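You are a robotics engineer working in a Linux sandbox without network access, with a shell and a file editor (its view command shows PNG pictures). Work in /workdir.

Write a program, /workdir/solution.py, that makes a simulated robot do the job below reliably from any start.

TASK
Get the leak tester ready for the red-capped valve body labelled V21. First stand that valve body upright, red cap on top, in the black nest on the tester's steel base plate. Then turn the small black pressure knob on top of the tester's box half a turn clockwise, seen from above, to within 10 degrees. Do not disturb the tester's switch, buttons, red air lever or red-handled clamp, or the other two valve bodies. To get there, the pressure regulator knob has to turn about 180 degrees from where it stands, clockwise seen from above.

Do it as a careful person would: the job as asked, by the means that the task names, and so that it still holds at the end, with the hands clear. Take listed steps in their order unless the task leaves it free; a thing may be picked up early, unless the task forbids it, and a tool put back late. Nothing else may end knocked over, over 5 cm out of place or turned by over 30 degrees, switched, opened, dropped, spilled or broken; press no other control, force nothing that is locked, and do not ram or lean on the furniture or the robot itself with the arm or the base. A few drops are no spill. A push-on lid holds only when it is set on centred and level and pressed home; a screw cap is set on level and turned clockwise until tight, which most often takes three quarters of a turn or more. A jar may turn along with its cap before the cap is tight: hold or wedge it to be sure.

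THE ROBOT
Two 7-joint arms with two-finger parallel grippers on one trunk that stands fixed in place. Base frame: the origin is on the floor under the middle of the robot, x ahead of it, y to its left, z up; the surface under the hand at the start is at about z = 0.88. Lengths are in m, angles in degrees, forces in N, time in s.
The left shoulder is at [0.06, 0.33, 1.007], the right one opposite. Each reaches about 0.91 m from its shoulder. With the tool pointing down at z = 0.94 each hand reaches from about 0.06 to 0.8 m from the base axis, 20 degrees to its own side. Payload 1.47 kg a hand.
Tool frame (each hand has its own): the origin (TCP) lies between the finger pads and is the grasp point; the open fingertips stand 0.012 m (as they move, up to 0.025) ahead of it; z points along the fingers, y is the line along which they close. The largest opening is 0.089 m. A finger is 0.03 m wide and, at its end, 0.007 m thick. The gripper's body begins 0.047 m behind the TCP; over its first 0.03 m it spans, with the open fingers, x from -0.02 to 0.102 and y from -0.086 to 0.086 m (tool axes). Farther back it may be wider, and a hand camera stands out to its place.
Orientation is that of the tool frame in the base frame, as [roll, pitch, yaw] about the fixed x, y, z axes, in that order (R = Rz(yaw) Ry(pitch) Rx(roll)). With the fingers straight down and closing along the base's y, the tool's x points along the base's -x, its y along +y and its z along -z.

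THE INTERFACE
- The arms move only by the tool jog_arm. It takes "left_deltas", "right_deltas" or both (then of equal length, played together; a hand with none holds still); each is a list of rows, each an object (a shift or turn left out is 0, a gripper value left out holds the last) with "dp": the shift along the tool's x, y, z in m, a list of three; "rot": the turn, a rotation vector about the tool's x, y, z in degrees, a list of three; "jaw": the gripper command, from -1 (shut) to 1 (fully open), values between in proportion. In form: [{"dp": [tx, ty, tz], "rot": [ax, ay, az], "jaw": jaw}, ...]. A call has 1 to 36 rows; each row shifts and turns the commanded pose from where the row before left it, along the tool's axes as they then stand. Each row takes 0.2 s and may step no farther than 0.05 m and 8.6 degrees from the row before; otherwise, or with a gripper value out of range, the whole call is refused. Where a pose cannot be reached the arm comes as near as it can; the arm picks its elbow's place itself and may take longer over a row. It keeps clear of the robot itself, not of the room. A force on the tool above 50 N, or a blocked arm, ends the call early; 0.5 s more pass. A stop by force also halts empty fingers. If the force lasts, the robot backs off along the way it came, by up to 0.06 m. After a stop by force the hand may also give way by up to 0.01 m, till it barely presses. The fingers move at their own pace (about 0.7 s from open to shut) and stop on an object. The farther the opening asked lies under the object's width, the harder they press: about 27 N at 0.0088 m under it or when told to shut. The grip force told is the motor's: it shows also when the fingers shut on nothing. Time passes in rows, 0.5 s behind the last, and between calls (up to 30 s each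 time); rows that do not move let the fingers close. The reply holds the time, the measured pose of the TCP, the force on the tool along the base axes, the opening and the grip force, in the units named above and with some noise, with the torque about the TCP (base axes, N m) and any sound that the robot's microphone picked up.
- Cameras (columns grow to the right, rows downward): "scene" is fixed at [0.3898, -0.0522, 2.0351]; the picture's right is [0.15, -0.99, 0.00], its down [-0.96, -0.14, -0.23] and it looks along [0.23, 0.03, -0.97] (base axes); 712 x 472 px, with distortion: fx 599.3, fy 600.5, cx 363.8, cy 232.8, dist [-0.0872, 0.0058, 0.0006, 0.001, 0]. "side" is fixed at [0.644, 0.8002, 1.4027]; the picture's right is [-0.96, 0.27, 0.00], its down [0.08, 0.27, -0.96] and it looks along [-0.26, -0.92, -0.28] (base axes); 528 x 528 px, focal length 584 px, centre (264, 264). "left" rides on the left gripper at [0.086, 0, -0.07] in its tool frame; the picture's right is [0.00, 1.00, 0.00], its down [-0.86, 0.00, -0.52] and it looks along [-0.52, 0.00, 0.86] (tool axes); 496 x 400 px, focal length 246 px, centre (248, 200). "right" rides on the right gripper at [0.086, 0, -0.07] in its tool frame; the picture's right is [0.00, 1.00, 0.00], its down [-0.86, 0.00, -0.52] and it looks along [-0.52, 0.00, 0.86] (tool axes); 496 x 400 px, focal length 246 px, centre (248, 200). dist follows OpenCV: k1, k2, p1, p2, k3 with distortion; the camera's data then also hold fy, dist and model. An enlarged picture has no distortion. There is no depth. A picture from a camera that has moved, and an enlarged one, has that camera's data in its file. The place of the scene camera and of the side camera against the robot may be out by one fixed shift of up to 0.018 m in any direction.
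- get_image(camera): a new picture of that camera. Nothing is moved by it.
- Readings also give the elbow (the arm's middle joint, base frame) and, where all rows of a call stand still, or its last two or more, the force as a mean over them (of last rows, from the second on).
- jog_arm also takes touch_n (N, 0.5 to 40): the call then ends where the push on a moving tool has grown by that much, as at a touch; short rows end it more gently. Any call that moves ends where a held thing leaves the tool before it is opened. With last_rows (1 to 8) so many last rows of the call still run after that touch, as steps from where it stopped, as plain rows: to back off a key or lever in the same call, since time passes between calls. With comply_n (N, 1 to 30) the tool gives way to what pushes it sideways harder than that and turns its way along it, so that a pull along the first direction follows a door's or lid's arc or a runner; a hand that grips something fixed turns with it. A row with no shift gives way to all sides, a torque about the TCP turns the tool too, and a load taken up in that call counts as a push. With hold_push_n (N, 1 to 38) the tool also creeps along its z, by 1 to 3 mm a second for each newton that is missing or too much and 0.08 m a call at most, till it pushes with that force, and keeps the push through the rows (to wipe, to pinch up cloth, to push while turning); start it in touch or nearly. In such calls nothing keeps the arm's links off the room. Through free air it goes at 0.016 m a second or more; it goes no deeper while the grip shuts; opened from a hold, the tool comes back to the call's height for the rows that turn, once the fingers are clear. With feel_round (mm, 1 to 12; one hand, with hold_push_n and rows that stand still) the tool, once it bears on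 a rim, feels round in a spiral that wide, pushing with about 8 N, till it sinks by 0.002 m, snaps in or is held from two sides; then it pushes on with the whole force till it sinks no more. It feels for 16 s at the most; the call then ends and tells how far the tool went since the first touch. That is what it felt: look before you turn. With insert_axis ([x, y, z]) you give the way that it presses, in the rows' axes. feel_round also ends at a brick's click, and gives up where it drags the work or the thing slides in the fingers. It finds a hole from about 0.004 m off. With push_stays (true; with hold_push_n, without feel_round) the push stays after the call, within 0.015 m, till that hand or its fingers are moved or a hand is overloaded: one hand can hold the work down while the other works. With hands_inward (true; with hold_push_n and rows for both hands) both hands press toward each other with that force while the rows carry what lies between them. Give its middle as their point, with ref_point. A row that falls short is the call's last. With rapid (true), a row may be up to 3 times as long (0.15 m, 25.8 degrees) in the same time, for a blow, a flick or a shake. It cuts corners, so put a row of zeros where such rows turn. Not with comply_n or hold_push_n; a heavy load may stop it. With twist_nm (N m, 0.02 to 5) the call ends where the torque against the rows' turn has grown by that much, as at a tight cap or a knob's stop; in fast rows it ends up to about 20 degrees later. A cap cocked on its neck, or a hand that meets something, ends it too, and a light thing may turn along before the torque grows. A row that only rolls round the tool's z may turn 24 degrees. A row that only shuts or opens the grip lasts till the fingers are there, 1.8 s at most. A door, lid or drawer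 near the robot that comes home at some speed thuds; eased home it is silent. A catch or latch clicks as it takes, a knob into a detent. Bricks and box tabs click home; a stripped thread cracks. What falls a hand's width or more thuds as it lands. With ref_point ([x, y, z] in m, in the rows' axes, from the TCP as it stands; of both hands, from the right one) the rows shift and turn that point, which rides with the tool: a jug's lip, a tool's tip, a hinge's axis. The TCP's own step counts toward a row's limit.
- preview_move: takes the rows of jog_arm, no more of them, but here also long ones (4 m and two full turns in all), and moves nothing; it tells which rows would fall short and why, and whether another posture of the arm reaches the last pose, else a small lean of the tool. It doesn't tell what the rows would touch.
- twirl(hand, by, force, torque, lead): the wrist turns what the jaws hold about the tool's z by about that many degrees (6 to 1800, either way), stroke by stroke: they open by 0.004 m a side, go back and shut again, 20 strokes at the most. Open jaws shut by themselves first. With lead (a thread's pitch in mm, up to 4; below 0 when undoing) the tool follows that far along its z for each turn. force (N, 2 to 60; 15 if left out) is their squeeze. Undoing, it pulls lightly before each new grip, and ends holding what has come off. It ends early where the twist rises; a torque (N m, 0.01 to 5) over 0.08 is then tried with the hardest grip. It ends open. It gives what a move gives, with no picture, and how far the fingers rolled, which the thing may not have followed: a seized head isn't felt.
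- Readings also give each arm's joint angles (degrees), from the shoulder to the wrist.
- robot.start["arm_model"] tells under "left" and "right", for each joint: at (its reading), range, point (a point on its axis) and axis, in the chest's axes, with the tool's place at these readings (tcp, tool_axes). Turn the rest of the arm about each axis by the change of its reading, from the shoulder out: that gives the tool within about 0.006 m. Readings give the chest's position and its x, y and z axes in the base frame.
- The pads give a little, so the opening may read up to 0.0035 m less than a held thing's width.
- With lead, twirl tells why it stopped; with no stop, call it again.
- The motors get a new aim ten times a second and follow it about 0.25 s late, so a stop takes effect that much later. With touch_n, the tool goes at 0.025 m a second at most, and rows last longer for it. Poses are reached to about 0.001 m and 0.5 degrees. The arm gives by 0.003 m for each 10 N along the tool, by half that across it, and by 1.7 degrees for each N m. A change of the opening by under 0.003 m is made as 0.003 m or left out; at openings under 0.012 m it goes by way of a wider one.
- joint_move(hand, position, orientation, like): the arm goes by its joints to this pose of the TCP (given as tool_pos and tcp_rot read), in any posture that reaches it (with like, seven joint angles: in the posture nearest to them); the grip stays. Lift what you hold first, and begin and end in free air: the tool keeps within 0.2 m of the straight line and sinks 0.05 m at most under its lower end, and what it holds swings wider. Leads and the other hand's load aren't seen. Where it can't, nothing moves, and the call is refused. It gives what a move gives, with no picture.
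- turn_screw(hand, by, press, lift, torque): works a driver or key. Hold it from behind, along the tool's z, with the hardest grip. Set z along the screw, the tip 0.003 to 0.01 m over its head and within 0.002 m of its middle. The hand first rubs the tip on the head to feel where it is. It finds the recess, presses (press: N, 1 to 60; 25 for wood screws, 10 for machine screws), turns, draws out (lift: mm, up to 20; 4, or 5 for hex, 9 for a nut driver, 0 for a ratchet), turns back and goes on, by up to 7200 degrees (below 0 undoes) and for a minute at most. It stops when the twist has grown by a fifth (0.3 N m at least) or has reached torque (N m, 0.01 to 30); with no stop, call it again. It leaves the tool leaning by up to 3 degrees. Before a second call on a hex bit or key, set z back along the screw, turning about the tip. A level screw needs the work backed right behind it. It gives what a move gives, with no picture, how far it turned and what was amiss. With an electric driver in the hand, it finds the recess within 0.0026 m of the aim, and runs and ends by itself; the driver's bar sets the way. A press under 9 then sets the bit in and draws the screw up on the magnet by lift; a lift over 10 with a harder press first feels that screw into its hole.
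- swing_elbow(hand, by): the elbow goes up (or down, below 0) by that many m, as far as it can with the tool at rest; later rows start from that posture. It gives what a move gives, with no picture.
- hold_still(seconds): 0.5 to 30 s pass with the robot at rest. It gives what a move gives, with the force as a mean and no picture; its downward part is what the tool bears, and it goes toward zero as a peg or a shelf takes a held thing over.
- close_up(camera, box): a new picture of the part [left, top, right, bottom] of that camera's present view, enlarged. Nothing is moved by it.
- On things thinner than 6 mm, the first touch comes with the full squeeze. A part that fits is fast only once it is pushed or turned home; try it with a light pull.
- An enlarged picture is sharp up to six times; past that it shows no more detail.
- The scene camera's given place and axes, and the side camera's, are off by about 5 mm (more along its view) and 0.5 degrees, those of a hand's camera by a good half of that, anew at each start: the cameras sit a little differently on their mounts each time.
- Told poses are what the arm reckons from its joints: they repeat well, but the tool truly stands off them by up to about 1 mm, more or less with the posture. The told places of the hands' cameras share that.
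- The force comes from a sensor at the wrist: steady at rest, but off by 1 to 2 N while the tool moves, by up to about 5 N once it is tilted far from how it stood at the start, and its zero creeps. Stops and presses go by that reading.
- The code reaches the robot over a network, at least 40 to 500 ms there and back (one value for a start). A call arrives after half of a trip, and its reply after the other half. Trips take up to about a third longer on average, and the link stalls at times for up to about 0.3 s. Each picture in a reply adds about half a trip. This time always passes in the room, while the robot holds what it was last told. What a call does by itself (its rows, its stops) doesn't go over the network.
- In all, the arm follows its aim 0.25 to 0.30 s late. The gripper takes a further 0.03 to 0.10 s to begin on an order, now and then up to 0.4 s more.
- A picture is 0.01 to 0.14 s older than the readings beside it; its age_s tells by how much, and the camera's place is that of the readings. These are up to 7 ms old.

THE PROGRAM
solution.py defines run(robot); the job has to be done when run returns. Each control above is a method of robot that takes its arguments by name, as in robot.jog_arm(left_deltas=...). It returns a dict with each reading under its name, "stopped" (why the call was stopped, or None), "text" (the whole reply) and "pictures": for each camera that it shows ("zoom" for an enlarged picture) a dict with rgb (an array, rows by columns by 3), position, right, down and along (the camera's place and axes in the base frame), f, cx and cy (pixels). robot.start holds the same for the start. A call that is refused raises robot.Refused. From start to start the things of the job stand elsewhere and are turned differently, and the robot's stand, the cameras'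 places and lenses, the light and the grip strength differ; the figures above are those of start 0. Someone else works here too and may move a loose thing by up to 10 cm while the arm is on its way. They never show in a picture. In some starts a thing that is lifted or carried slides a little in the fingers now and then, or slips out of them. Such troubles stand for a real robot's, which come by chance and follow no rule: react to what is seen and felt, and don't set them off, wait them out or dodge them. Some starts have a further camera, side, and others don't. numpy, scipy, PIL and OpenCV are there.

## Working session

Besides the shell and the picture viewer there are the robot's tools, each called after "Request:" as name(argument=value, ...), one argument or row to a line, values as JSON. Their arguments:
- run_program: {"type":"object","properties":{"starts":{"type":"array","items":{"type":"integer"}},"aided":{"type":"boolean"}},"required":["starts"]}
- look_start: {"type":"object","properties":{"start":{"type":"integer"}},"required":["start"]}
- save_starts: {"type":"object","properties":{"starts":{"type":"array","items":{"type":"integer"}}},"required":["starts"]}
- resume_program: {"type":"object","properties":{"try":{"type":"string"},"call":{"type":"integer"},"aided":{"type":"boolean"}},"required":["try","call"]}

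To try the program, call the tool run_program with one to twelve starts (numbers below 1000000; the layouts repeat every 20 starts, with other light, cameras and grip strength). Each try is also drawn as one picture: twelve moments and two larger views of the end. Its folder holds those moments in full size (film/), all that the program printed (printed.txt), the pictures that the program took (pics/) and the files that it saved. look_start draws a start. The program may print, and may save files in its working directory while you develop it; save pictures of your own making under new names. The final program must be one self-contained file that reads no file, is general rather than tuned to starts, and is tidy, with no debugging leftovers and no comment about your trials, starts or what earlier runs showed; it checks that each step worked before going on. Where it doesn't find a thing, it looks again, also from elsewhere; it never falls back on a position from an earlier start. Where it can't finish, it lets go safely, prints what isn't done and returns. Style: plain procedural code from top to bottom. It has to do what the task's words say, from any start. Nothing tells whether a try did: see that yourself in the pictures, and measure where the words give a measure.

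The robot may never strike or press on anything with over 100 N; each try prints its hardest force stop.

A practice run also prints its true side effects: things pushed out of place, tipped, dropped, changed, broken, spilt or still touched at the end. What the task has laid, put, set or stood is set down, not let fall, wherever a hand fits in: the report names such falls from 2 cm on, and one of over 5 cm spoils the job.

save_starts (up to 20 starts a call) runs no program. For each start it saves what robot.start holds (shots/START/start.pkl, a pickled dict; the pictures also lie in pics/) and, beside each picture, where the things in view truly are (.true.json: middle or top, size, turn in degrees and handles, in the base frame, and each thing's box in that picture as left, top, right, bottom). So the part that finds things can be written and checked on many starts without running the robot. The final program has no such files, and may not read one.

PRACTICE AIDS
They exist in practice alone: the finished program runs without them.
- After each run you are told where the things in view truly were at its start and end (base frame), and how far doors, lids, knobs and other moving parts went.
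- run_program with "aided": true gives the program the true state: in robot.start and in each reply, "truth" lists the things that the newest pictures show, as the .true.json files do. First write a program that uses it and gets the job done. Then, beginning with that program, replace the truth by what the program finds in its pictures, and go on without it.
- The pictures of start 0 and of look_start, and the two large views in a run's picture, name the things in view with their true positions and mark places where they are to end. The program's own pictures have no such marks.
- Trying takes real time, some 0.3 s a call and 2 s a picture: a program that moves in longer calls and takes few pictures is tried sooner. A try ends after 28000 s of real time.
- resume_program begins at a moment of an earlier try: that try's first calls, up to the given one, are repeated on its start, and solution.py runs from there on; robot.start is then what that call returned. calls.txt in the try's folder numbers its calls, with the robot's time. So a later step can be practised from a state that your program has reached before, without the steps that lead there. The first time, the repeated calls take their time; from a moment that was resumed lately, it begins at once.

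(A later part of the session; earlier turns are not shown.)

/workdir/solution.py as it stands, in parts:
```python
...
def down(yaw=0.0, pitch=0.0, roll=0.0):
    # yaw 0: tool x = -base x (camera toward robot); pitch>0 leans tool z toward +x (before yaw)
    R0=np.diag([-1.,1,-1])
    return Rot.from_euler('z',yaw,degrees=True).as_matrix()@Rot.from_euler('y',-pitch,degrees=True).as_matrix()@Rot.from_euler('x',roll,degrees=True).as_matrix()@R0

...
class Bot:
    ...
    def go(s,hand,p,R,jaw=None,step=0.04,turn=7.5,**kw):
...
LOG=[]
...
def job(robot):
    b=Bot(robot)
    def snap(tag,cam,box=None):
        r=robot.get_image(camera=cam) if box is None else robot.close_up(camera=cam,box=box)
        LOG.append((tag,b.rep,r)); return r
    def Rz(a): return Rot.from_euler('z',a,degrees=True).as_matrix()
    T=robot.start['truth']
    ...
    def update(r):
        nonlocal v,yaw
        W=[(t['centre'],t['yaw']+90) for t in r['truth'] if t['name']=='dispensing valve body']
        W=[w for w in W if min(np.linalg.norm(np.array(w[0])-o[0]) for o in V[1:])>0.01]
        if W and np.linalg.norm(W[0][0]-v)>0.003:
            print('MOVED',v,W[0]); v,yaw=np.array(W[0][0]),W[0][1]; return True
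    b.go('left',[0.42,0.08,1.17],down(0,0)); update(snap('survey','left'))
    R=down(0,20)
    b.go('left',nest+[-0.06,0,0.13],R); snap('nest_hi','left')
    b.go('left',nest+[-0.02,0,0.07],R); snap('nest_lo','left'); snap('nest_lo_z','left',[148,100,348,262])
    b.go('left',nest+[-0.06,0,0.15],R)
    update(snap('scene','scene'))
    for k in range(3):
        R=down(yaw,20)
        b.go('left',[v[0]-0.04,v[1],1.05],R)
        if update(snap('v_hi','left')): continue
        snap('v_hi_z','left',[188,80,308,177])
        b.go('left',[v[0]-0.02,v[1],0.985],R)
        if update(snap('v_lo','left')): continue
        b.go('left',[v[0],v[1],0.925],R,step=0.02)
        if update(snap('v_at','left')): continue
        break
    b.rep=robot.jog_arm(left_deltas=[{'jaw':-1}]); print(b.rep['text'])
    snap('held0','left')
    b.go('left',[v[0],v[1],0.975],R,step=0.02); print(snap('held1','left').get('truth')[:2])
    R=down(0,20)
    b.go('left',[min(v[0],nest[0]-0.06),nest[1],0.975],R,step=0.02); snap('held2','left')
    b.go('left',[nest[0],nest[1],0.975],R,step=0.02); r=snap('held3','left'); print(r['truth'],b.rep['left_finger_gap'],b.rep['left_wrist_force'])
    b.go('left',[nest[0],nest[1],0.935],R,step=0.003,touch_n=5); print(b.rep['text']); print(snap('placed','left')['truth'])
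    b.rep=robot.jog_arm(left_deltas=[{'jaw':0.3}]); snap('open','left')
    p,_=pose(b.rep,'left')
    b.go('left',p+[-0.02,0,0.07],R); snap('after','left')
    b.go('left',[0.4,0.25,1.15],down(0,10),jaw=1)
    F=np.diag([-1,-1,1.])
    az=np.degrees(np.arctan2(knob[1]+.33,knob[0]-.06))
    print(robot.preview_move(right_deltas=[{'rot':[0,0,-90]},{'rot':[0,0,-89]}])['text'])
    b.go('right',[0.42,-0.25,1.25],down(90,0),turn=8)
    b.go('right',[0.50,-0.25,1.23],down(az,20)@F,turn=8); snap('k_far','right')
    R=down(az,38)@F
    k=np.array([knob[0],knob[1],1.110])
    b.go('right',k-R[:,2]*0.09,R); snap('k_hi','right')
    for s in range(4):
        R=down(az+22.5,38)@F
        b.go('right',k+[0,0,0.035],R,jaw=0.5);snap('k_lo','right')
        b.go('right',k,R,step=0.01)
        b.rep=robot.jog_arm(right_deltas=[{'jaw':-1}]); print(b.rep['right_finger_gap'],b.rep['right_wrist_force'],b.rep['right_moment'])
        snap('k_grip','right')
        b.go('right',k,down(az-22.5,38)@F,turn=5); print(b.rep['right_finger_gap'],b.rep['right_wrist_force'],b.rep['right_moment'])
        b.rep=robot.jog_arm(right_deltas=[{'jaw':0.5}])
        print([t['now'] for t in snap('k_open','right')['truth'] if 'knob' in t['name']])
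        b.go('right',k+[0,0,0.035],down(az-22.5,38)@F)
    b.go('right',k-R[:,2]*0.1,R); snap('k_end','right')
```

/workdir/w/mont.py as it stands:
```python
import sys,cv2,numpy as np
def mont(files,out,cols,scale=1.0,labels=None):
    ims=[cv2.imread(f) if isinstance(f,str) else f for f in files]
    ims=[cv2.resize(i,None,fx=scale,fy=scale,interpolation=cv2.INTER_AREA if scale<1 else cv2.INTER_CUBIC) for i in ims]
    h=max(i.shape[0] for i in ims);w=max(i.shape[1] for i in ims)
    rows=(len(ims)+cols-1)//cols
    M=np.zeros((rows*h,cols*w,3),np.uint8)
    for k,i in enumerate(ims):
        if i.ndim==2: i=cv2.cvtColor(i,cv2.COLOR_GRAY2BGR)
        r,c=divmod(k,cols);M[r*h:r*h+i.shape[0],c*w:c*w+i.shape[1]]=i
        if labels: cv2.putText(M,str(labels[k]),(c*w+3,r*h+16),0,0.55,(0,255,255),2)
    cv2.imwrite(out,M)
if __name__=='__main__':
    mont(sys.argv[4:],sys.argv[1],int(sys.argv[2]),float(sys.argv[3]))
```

View /workdir/w/m.png

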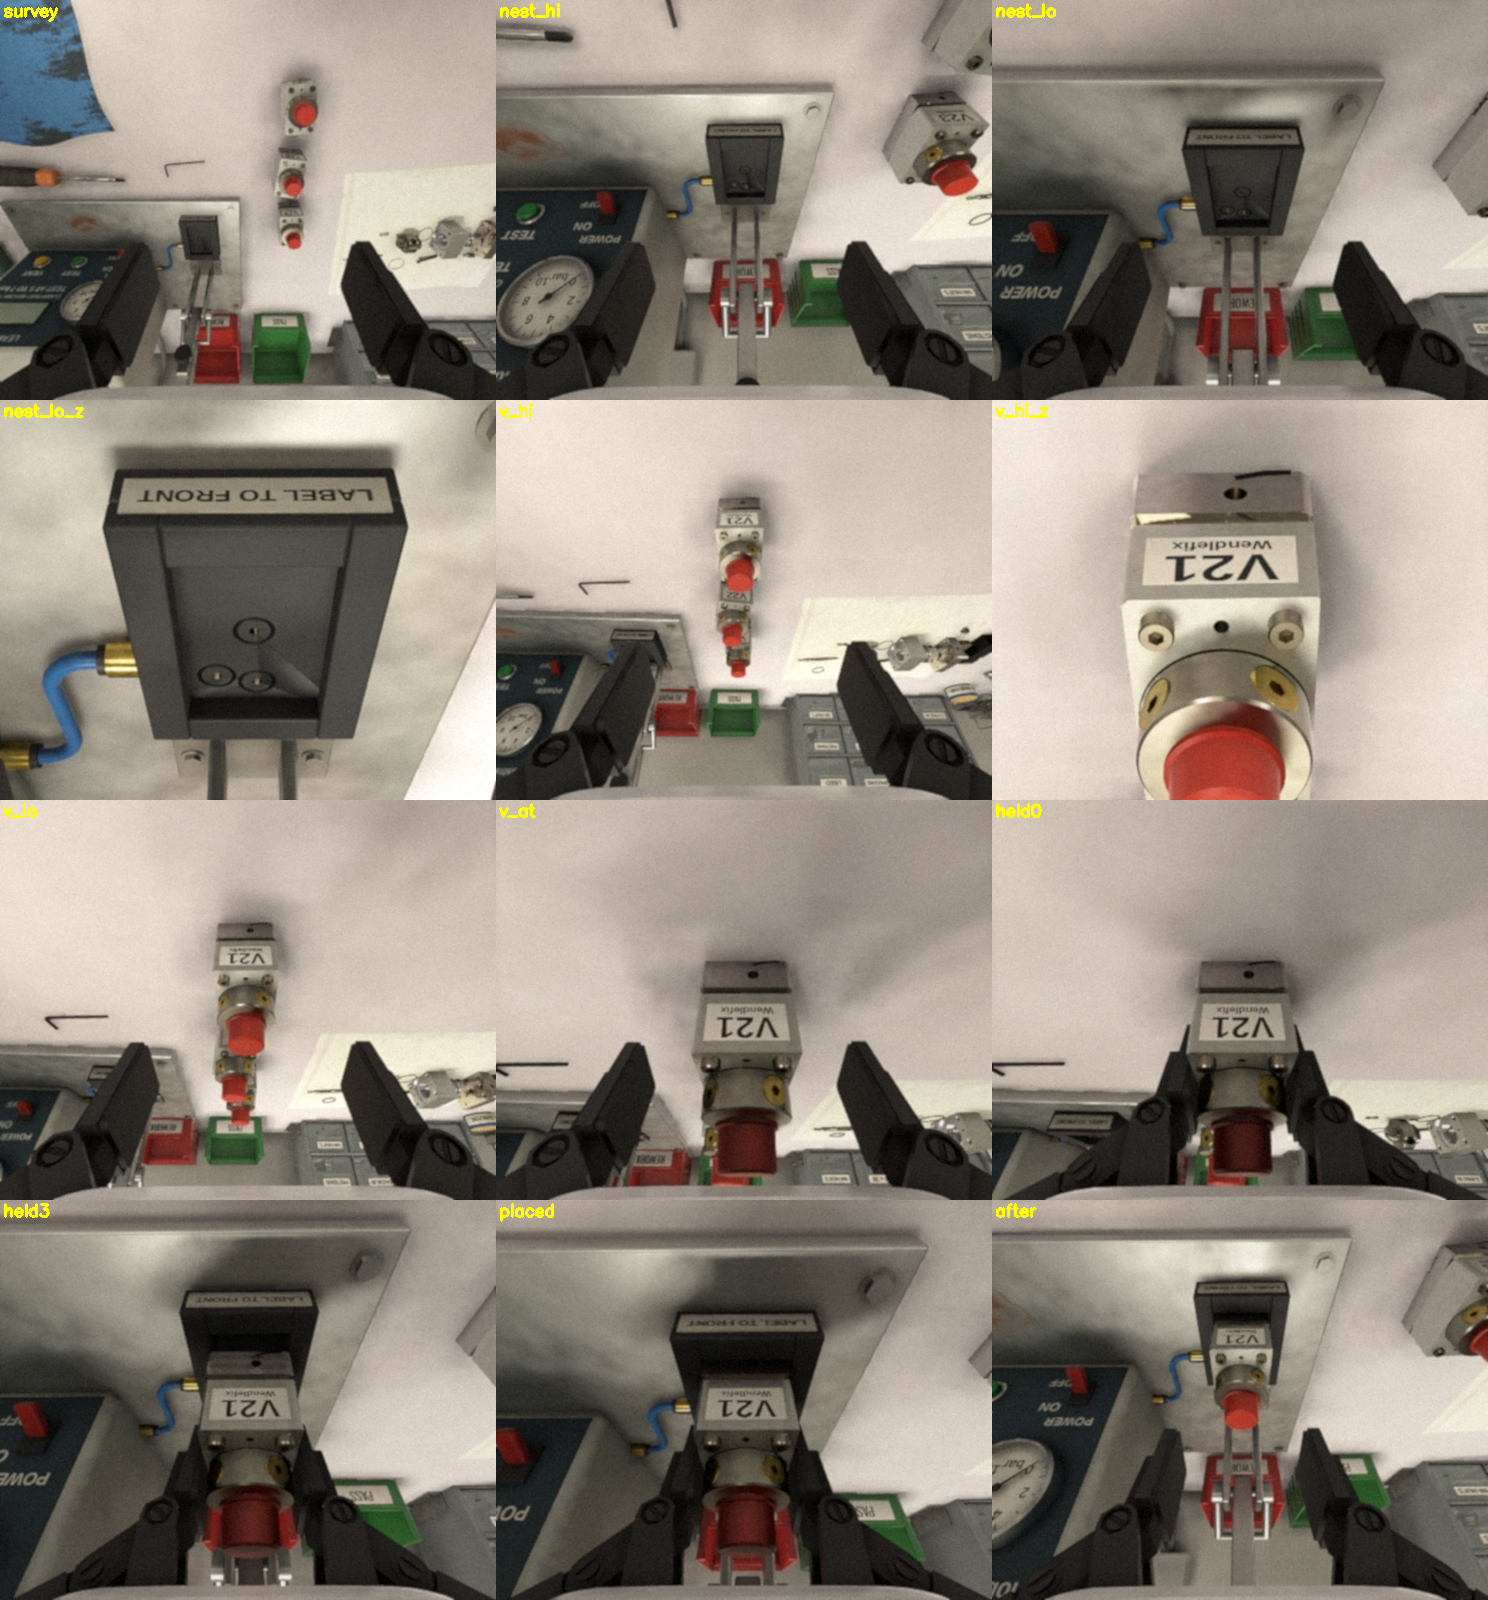

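```bash
cd /workdir; python3 - <<'E'
s=open('solution.py').read()
s=s.replace("""    print(robot.preview_move(right_deltas=[{'rot':[0,0,-90]},{'rot':[0,0,-89]}])['text'])
    b.go('right',[0.42,-0.25,1.25],down(90,0),turn=8)
""","""    b.rep=robot.joint_move(hand='right',position=[0.45,-0.27,1.25],orientation=Rot.from_matrix(down(az,20)@F).as_euler('xyz',degrees=True).tolist(),like=[10,-10,0,90,0,70,0])
    print(b.rep['text'])
""")
s=s.replace("[0].get('truth')[:2]","")
s=s.replace("print(snap('held1','left').get('truth')[:2])","bt(snap('held1','left'))").replace("snap('held2','left')","bt(snap('held2','left'))").replace("print(r['truth'],b.rep","bt(r);print(b.rep").replace("print(snap('placed','left')['truth'])","bt(snap('placed','left'))")
s=s.replace("    def Rz(a)","""    def bt(r):
        p=np.array(b.rep['left_tool_pos'])
        W=sorted([t for t in r['truth'] if 'valve body' in t['name']],key=lambda t:np.linalg.norm(t['centre']-p))
        if W: print('BODY',np.round((W[0]['centre']-p)*1000),W[0]['yaw'],W[0]['tilt'],b.rep['left_finger_gap'])
    def Rz(a)""")
s=s.replace("print(b.rep['text'])","pass")
open('solution.py','w').write(s)
E
```

```text
(no output)
```

Request:
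run_program(
  starts=[14,13],
  aided=true,
)

```text
start 14: the program ran to its end; ended at 86 s after 74 calls; force stops 0; side effects: none; picture: runs/004_start14/film.png
truly, at the start (base frame, m): dispensing valve body middle [0.604, 0.114, 0.916], turned -86.0 degrees; leak tester nest top [0.719, -0.005, 0.904], turned -90.0 degrees; pressure regulator knob middle [0.798, -0.152, 1.094], turned to 0.0 degrees (shut 0.0, open 270.0); dispensing valve body middle [0.699, 0.109, 0.916], turned -97.0 degrees; dispensing valve body middle [0.794, 0.119, 0.916], turned -87.0 degrees
truly, at the end (base frame, m): dispensing valve body middle [0.719, -0.005, 0.94], turned -90.0 degrees; leak tester nest top [0.719, -0.005, 0.904], turned -90.0 degrees; pressure regulator knob middle [0.798, -0.152, 1.094], turned to 184.4 degrees (shut 0.0, open 270.0); dispensing valve body middle [0.699, 0.109, 0.916], turned -97.0 degrees; dispensing valve body middle [0.794, 0.119, 0.916], turned -87.0 degrees; air valve lever middle [0.935, -0.232, 1.162], turned to 0.0 degrees (shut 0.0, open 90.0); clamp pad middle [0.776, -0.005, 1.075], slid to -0.0 (shut 0.0, open 0.003); toggle clamp middle [0.834, -0.005, 1.085], turned to 95.0 degrees (shut 0.0, open 95.0); clamp bar middle [0.794, -0.005, 1.038], turned to 82.0 degrees (shut -3.0, open 90.0); tester power switch middle [0.738, -0.138, 0.928], turned to -25.0 degrees (shut -25.0, open 25.0); dust cap middle [0.72, -0.005, 0.973], turned -90.0 degrees; press ram middle [0.73, -0.455, 1.043], slid to 0.0 (shut 0.0, open 0.026); press lever middle [0.788, -0.51, 1.164], turned to -0.0 degrees (shut 0.0, open 105.0); cross screwdriver middle [0.605, -0.22, 0.895], turned 86.0 degrees; bronze bush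 middle [0.595, -0.38, 0.912], slid to 0.0 (shut 0.0, open 0.01); stem guide block middle [0.595, -0.38, 0.895], turned -82.0 degrees
truly, parts that move: pressure regulator knob turns from 0 (shut) to 270 (open) degrees: 0 at the start, 0 to 184.4 on the way, 184.4 at the end; clamp pad slides from 0 (shut) to 3 (open) mm: -0 at the start, -0 to -0 on the way, -0 at the end; clamp bar turns from -3 (shut) to 90 (open) degrees: 82 at the start, 82 to 82 on the way, 82 at the end; toggle clamp turns from 0 (shut) to 95 (open) degrees: 95 at the start, 95 to 95 on the way, 95 at the end; tester power switch turns from -25 (shut) to 25 (open) degrees: -25 at the start, -25 to -25 on the way, -25 at the end; test button slides from 0 (shut) to 3 (open) mm: -0 at the start, -0 to -0 on the way, -0 at the end; vent button slides from 0 (shut) to 3 (open) mm: -0 at the start, -0 to -0 on the way, -0 at the end; bronze bush slides from 0 (shut) to 10 (open) mm: 0 at the start, 0 to 0 on the way, 0 at the end
.15] err [ 0.4 -0.1  1.5] 0.5 None [] [17.3, -30.9, -1.4, 117.7, -3.7, 83.4, -164.2]
go right [ 0.5  -0.25  1.23] err [0.5 1.  0.3] 0.3 None [] [11.3, -16.3, -1.1, 96.6, 0.7, 79.9, -3.5]
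go right [ 0.744 -0.165  1.181] err [-0.9 -1.1  0.4] 0.2 None [] [12.8, 19.2, 0.9, 73.1, -0.3, 49.9, 0.1]
go right [ 0.798 -0.152  1.145] err [ 0.7 -0.2 -1.3] 0.3 None [] [4.4, 37.4, 9.8, 51.0, 11.0, 57.7, -28.5]
go right [ 0.798 -0.152  1.11 ] err [0.3 0.2 0.5] 0.4 None [] [3.1, 34.8, 10.8, 60.9, 12.7, 50.3, -31.3]
0.0397 [-3.1, -0.6, 1.8] [0.16, -0.02, 0.06]
go right [ 0.798 -0.152  1.11 ] err [-0.3  1.6  1.6] 0.3 None [] [25.9, 35.2, -14.0, 60.5, -9.6, 50.6, 29.7]
0.0393 [-3.0, 3.6, 3.4] [0.42, 0.07, 0.09]
[46.1]
go right [ 0.798 -0.152  1.145] err [ 0.4 -2.3 -2.8] 0.3 None [] [24.6, 37.5, -13.5, 51.4, -8.6, 57.5, 27.8]
go right [ 0.798 -0.152  1.145] err [ 0.1 -0.1  0.6] 0.4 None [] [4.5, 37.4, 9.5, 50.6, 11.7, 58.1, -29.4]
go right [ 0.798 -0.152  1.11 ] err [ 0.5 -0.2 -0.3] 0.3 None [] [3.9, 35.1, 9.7, 60.3, 12.6, 50.9, -30.7]
0.0397 [-2.0, 0.9, 2.4] [0.13, -0.05, 0.03]
go right [ 0.798 -0.152  1.11 ] err [-0.5  1.4  1.5] 0.5 None [] [25.9, 35.3, -14.3, 60.3, -8.8, 50.8, 29.1]
0.0397 [-4.4, 4.0, 3.5] [0.23, 0.0, 0.1]
[92.1]
go right [ 0.798 -0.152  1.145] err [ 1.6 -3.  -3.2] 0.5 None [] [25.0, 37.7, -14.2, 51.4, -8.3, 57.3, 27.9]
go right [ 0.798 -0.152  1.145] err [-0.3  0.3 -0.7] 0.2 None [] [4.8, 37.1, 8.8, 51.3, 12.1, 57.7, -29.4]
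go right [ 0.798 -0.152  1.11 ] err [-0.3 -0.7  1.2] 0.2 None [] [4.0, 34.9, 9.4, 60.4, 13.3, 51.1, -31.4]
0.0389 [-5.9, -0.3, 1.0] [0.15, 0.0, 0.05]
go right [ 0.798 -0.152  1.11 ] err [-1.4  1.7  1.6] 0.8 None [] [26.4, 34.7, -14.9, 61.6, -8.7, 49.7, 29.0]
0.0384 [-9.2, 1.4, 1.8] [0.39, -0.07, 0.09]
[139.7]
go right [ 0.798 -0.152  1.145] err [ 3.7 -3.2 -2.5] 0.7 None [] [24.8, 39.2, -14.6, 48.5, -7.6, 58.9, 27.1]
go right [ 0.798 -0.152  1.145] err [-0.2  0.   0.4] 0.6 None [] [5.3, 36.6, 8.1, 52.1, 12.3, 57.0, -28.9]
go right [ 0.798 -0.152  1.11 ] err [-0.6  0.  -1.1] 0.3 None [] [4.3, 34.8, 8.9, 60.7, 13.8, 51.0, -31.4]
0.0389 [-1.6, -0.8, 2.8] [0.14, 0.02, 0.03]
go right [ 0.798 -0.152  1.11 ] err [-1.5  1.6  1.5] 0.5 None [] [26.7, 35.2, -15.3, 60.6, -8.2, 50.7, 28.5]
0.0389 [-6.1, 1.4, 3.4] [0.02, 0.04, 0.09]
[184.4]
go right [ 0.798 -0.152  1.145] err [ 2.4 -2.4 -4.7] 0.2 None [] [25.3, 38.0, -15.1, 51.2, -7.4, 57.1, 27.4]
go right [ 0.748 -0.188  1.189] err [0.1 0.  1.1] 0.5 None [] [3.3, 22.9, 4.9, 65.5, 18.1, 58.3, -33.6]

start 13: the program ran to its end; ended at 85 s after 74 calls; force stops 0; side effects: none; picture: runs/004_start13/film.png
truly, at the start (base frame, m): dispensing valve body middle [0.325, 0.095, 0.916], turned -86.0 degrees; leak tester nest top [0.619, -0.055, 0.904], turned -90.0 degrees; pressure regulator knob middle [0.698, -0.202, 1.094], turned to 0.0 degrees (shut 0.0, open 270.0); dispensing valve body middle [0.42, 0.09, 0.916], turned -97.0 degrees; dispensing valve body middle [0.515, 0.1, 0.916], turned -87.0 degrees; dust cap middle [0.326, 0.095, 0.948], turned -86.0 degrees; dust cap middle [0.421, 0.09, 0.948], turned -97.0 degrees; dust cap middle [0.516, 0.1, 0.948], turned -87.0 degrees
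truly, at the end (base frame, m): dispensing valve body middle [0.618, -0.056, 0.944], turned -91.0 degrees; leak tester nest top [0.619, -0.055, 0.904], turned -90.0 degrees; pressure regulator knob middle [0.698, -0.202, 1.094], turned to 180.1 degrees (shut 0.0, open 270.0); dispensing valve body middle [0.42, 0.09, 0.916], turned -97.0 degrees; dispensing valve body middle [0.515, 0.1, 0.916], turned -87.0 degrees; air valve lever middle [0.835, -0.282, 1.162], turned to 0.0 degrees (shut 0.0, open 90.0); clamp pad middle [0.676, -0.055, 1.075], slid to -0.0 (shut 0.0, open 0.003); toggle clamp middle [0.734, -0.055, 1.085], turned to 95.0 degrees (shut 0.0, open 95.0); clamp bar middle [0.694, -0.055, 1.038], turned to 82.0 degrees (shut -3.0, open 90.0); dust cap middle [0.421, 0.09, 0.948], turned -97.0 degrees; test button middle [0.645, -0.265, 0.932], slid to -0.0 (shut 0.0, open 0.003); tester power switch middle [0.638, -0.188, 0.928], turned to -25.0 degrees (shut -25.0, open 25.0); dust cap middle [0.516, 0.1, 0.948], turned -87.0 degrees; dust cap middle [0.613, -0.056, 0.976], turned -91.0 degrees; press ram middle [0.63, -0.505, 1.043], slid to 0.0 (shut 0.0, open 0.026); press lever middle [0.688, -0.56, 1.164], turned to -0.0 degrees (shut 0.0, open 105.0)
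truly, parts that move: pressure regulator knob turns from 0 (shut) to 270 (open) degrees: 0 at the start, 0 to 180.1 on the way, 180.1 at the end; clamp pad slides from 0 (shut) to 3 (open) mm: -0 at the start, -0 to -0 on the way, -0 at the end; clamp bar turns from -3 (shut) to 90 (open) degrees: 82 at the start, 82 to 82 on the way, 82 at the end; toggle clamp turns from 0 (shut) to 95 (open) degrees: 95 at the start, 95 to 95 on the way, 95 at the end; tester power switch turns from -25 (shut) to 25 (open) degrees: -25 at the start, -25 to -25 on the way, -25 at the end; test button slides from 0 (shut) to 3 (open) mm: -0 at the start, -0 to -0 on the way, -0 at the end; vent button slides from 0 (shut) to 3 (open) mm: -0 at the start, -0 to -0 on the way, -0 at the end; bronze bush slides from 0 (shut) to 10 (open) mm: 0 at the start, 0 to 0 on the way, 0 at the end
] err [ 0.   0.  -0.5] 0.4 None [] [14.5, -31.1, 0.2, 118.3, -2.2, 82.9, -165.0]
go right [ 0.5  -0.25  1.23] err [-0.5  0.2 -0.5] 0.2 None [] [10.9, -16.6, -0.5, 97.1, 0.0, 79.6, -1.1]
go right [ 0.644 -0.213  1.181] err [ 0.1 -1.1  0.5] 0.4 None [] [11.0, -3.6, 0.1, 101.8, 0.6, 44.1, -0.5]
go right [ 0.698 -0.202  1.145] err [0.1 0.7 1.5] 0.2 None [] [7.9, 9.3, -0.9, 90.9, 22.5, 47.0, -37.6]
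go right [ 0.698 -0.202  1.11 ] err [ 0.6 -1.2 -2.4] 0.3 None [] [7.8, 9.4, -0.4, 96.9, 24.5, 41.1, -40.2]
0.0388 [-0.9, 0.6, 3.7] [-0.01, 0.05, -0.04]
go right [ 0.698 -0.202  1.11 ] err [ 0.  -0.3  0.9] 0.3 None [] [23.5, 9.3, -9.0, 96.8, -22.1, 41.0, 38.5]
0.0388 [-0.8, 0.0, 4.6] [0.19, 0.01, 0.04]
[44.1]
go right [ 0.698 -0.202  1.145] err [ 0.8 -0.2 -3.4] 0.6 None [] [23.3, 9.8, -8.5, 90.9, -20.2, 46.9, 36.4]
go right [ 0.698 -0.202  1.145] err [ 0.1 -0.1 -1.2] 0.1 None [] [8.4, 9.3, -1.5, 91.3, 22.9, 46.7, -37.7]
go right [ 0.698 -0.202  1.11 ] err [-0.2 -0.1  0.1] 0.1 None [] [8.3, 9.3, -1.0, 96.6, 24.7, 41.8, -40.2]
0.0395 [0.3, -0.4, 0.6] [0.02, 0.09, 0.05]
go right [ 0.698 -0.202  1.11 ] err [-0.1 -0.2  0.9] 0.4 None [] [23.7, 9.4, -9.4, 96.5, -21.2, 41.2, 37.7]
0.0395 [-3.0, -1.0, 0.9] [0.16, -0.08, 0.02]
[88.6]
go right [ 0.698 -0.202  1.145] err [ 0.2  0.5 -0.8] 0.3 None [] [23.9, 9.4, -9.0, 91.4, -20.7, 46.3, 36.7]
go right [ 0.698 -0.202  1.145] err [ 0.2 -0.2  0.1] 0.3 None [] [8.9, 9.4, -2.1, 90.9, 22.9, 47.2, -37.4]
go right [ 0.698 -0.202  1.11 ] err [-0.3  1.   0.9] 0.4 None [] [8.9, 9.4, -1.5, 96.3, 24.5, 42.0, -40.4]
0.0395 [-0.2, 0.0, 0.7] [0.01, 0.13, -0.01]
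go right [ 0.698 -0.202  1.11 ] err [-0.2 -0.3  0.9] 0.4 None [] [24.3, 9.4, -9.9, 96.6, -21.6, 41.3, 38.6]
0.0395 [-3.4, 0.2, 0.9] [0.24, -0.06, 0.04]
[134.7]
go right [ 0.698 -0.202  1.145] err [-0.4  0.2 -0.3] 0.4 None [] [24.2, 9.1, -9.4, 91.7, -20.3, 45.9, 36.1]
go right [ 0.698 -0.202  1.145] err [ 0.   0.5 -0.3] 0.1 None [] [9.4, 9.3, -2.5, 91.0, 22.9, 47.1, -37.8]
go right [ 0.698 -0.202  1.11 ] err [ 0.3  0.1 -0.1] 0.2 None [] [9.2, 9.5, -2.0, 96.3, 24.8, 42.1, -40.4]
0.0385 [0.3, 0.0, 2.7] [-0.02, 0.17, 0.01]
go right [ 0.698 -0.202  1.11 ] err [ 0.1 -0.4  1.1] 0.3 None [] [24.8, 9.4, -10.5, 96.6, -21.3, 41.1, 38.4]
0.0381 [0.4, 0.8, 3.4] [0.18, 0.02, 0.01]
[180.1]
go right [ 0.698 -0.202  1.145] err [-0.8  0.3 -0.4] 0.4 None [] [24.6, 9.1, -9.9, 91.6, -19.5, 46.1, 35.5]
go right [ 0.647 -0.236  1.189] err [-0.3 -0.   0.2] 0.4 None [] [15.2, -1.2, -11.6, 96.6, 22.6, 52.4, -39.1]
```

```bash
cd /workdir; grep 'BODY\|MOVED\|stopped' runs/004_start1[34]/printed.txt | cut -c1-150; python3 - <<'E'
import pickle,sys
sys.path.insert(0,'w')
from mont import mont
L=pickle.load(open('runs/004_start13/log.pkl','rb'))
d={}
for l in L: d.setdefault(l[0],l)
L=[d[k] for k in 'held0 held3 after k_far k_hi k_lo k_grip k_open k_end'.split()]
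mont([list(l[2]['pictures'].values())[0]['rgb'][...,::-1].copy() for l in L],'w/m.png',3,1.0,[l[0] for l in L])
E
```

```text
runs/004_start13/printed.txt:BODY [ 1. -1. -8.] -86.0 1 0.0381
runs/004_start13/printed.txt:BODY [ 0. -1. -9.] -90.0 0 0.0381
runs/004_start13/printed.txt:BODY [ -0.  -1. -13.] -90.0 2 0.0381
runs/004_start13/printed.txt:go left [ 0.619 -0.055  0.935] err [ 0.3 -0.4 25.4] 0.1 stopped in row 8 (left hand): the force on the tool changed by as
runs/004_start13/printed.txt:BODY [ -0.  -1. -13.] -90.0 3 0.0381
runs/004_start14/printed.txt:BODY [ 0. -0. -9.] -86.0 1 0.038
runs/004_start14/printed.txt:BODY [  0.  -1. -10.] -90.0 0 0.038
runs/004_start14/printed.txt:BODY [ -0.   0. -10.] -90.0 0 0.038
runs/004_start14/printed.txt:go left [ 0.719 -0.005  0.935] err [ 0.1 -0.3 14.8] 0.2 stopped in row 12 (left hand): the force on the tool changed by a
runs/004_start14/printed.txt:BODY [ -0.   0. -10.] -90.0 0 0.038
```

View /workdir/w/m.png

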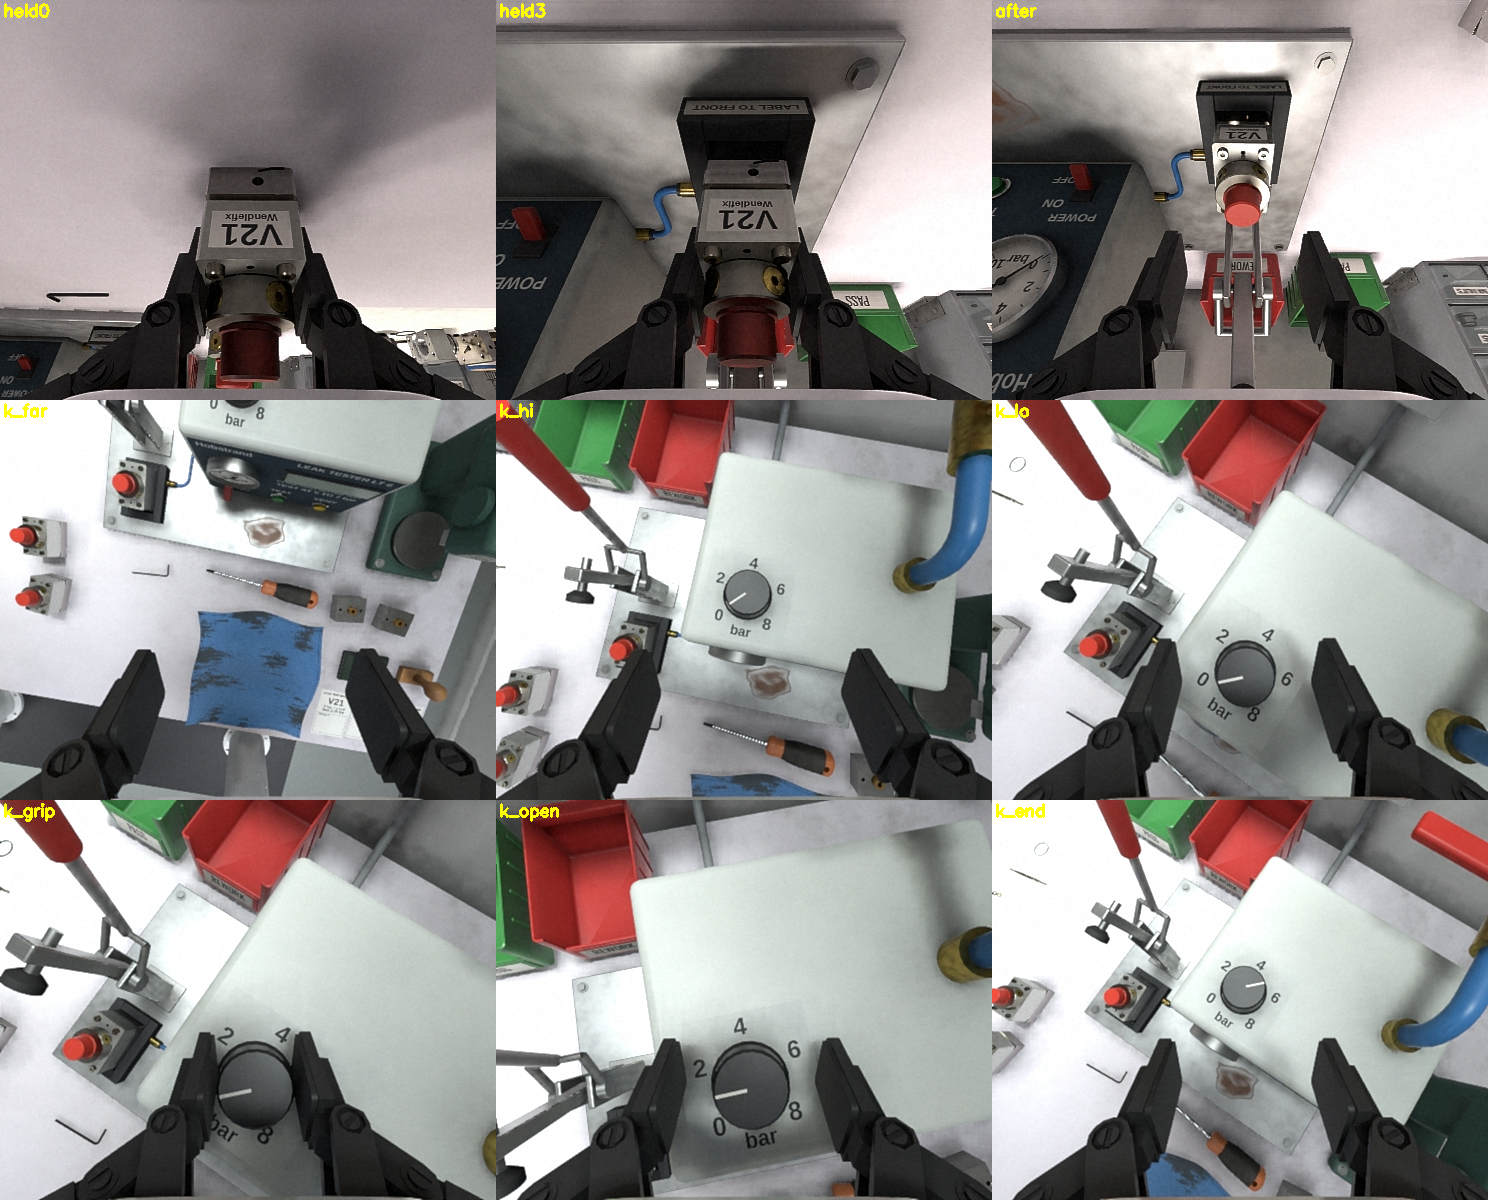

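```bash
cd /workdir; python3 - <<'E'
s=open('solution.py').read()
s=s.replace("LOG=[]","""LOG=[]
import builtins
OUT=open('out.txt','w')
def print(*a): builtins.print(*a,file=OUT,flush=True)
def zbox(pic,P,r):
    d=np.array(P)-pic['position'];z=d@pic['along']
    u=pic['cx']+pic['f']*(d@pic['right'])/z;v=pic['cy']+pic['f']*(d@pic['down'])/z;h=pic['f']*r/z
    return [int(max(0,u-h)),int(max(0,v-h)),int(min(496,u+h)),int(min(400,v+h))]
""")
s=s.replace("""    def snap(tag,cam,box=None):
        r=robot.get_image(camera=cam) if box is None else robot.close_up(camera=cam,box=box)
        LOG.append((tag,b.rep,r)); return r
""","""    def snap(tag,cam,P=None,rad=0.05):
        r=robot.get_image(camera=cam)
        LOG.append((tag,b.rep,r))
        if P is not None:
            z=robot.close_up(camera=cam,box=zbox(r['pictures'][cam],P,rad)); LOG.append((tag+'_z',b.rep,z))
        return r
    def tcp(): return np.array(b.rep['left_tool_pos'])
""")
s=s.replace("snap('nest_hi','left')","snap('nest_hi','left',nest,0.06)").replace("snap('nest_lo','left'); snap('nest_lo_z','left',[148,100,348,262])","snap('nest_lo','left',nest)\n    b.go('left',nest+[-0.02,0.02,0.10],down(-25,20)); snap('nest_obl','left',nest,0.055)")
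s=s.replace("snap('v_hi','left')","snap('v_hi','left',v)").replace("        snap('v_hi_z','left',[188,80,308,177])\n","")
s=s.replace("snap('v_lo','left')","snap('v_lo','left',v+[0,0,0.005])")
for k in ('held0','held1','held2','held3','placed','open'):
    s=s.replace(f"snap('{k}','left')",f"snap('{k}','left',tcp()+[-0.02,0,-0.003],0.05)" if k in ('held0','held3','open') else f"snap('{k}','left')")
s=s.replace("snap('after','left')","snap('after','left',nest+[0,0,0.03],0.06)")
s=s.replace("snap('k_hi','right')","snap('k_hi','right',knob,0.04)").replace("for s in range(4)","for s in range(1)").replace("snap('k_lo','right')","snap('k_lo','right',knob,0.04)")
open('solution.py','w').write(s)
E
cp solution.py w/aided.py
```

```text
(no output)
```

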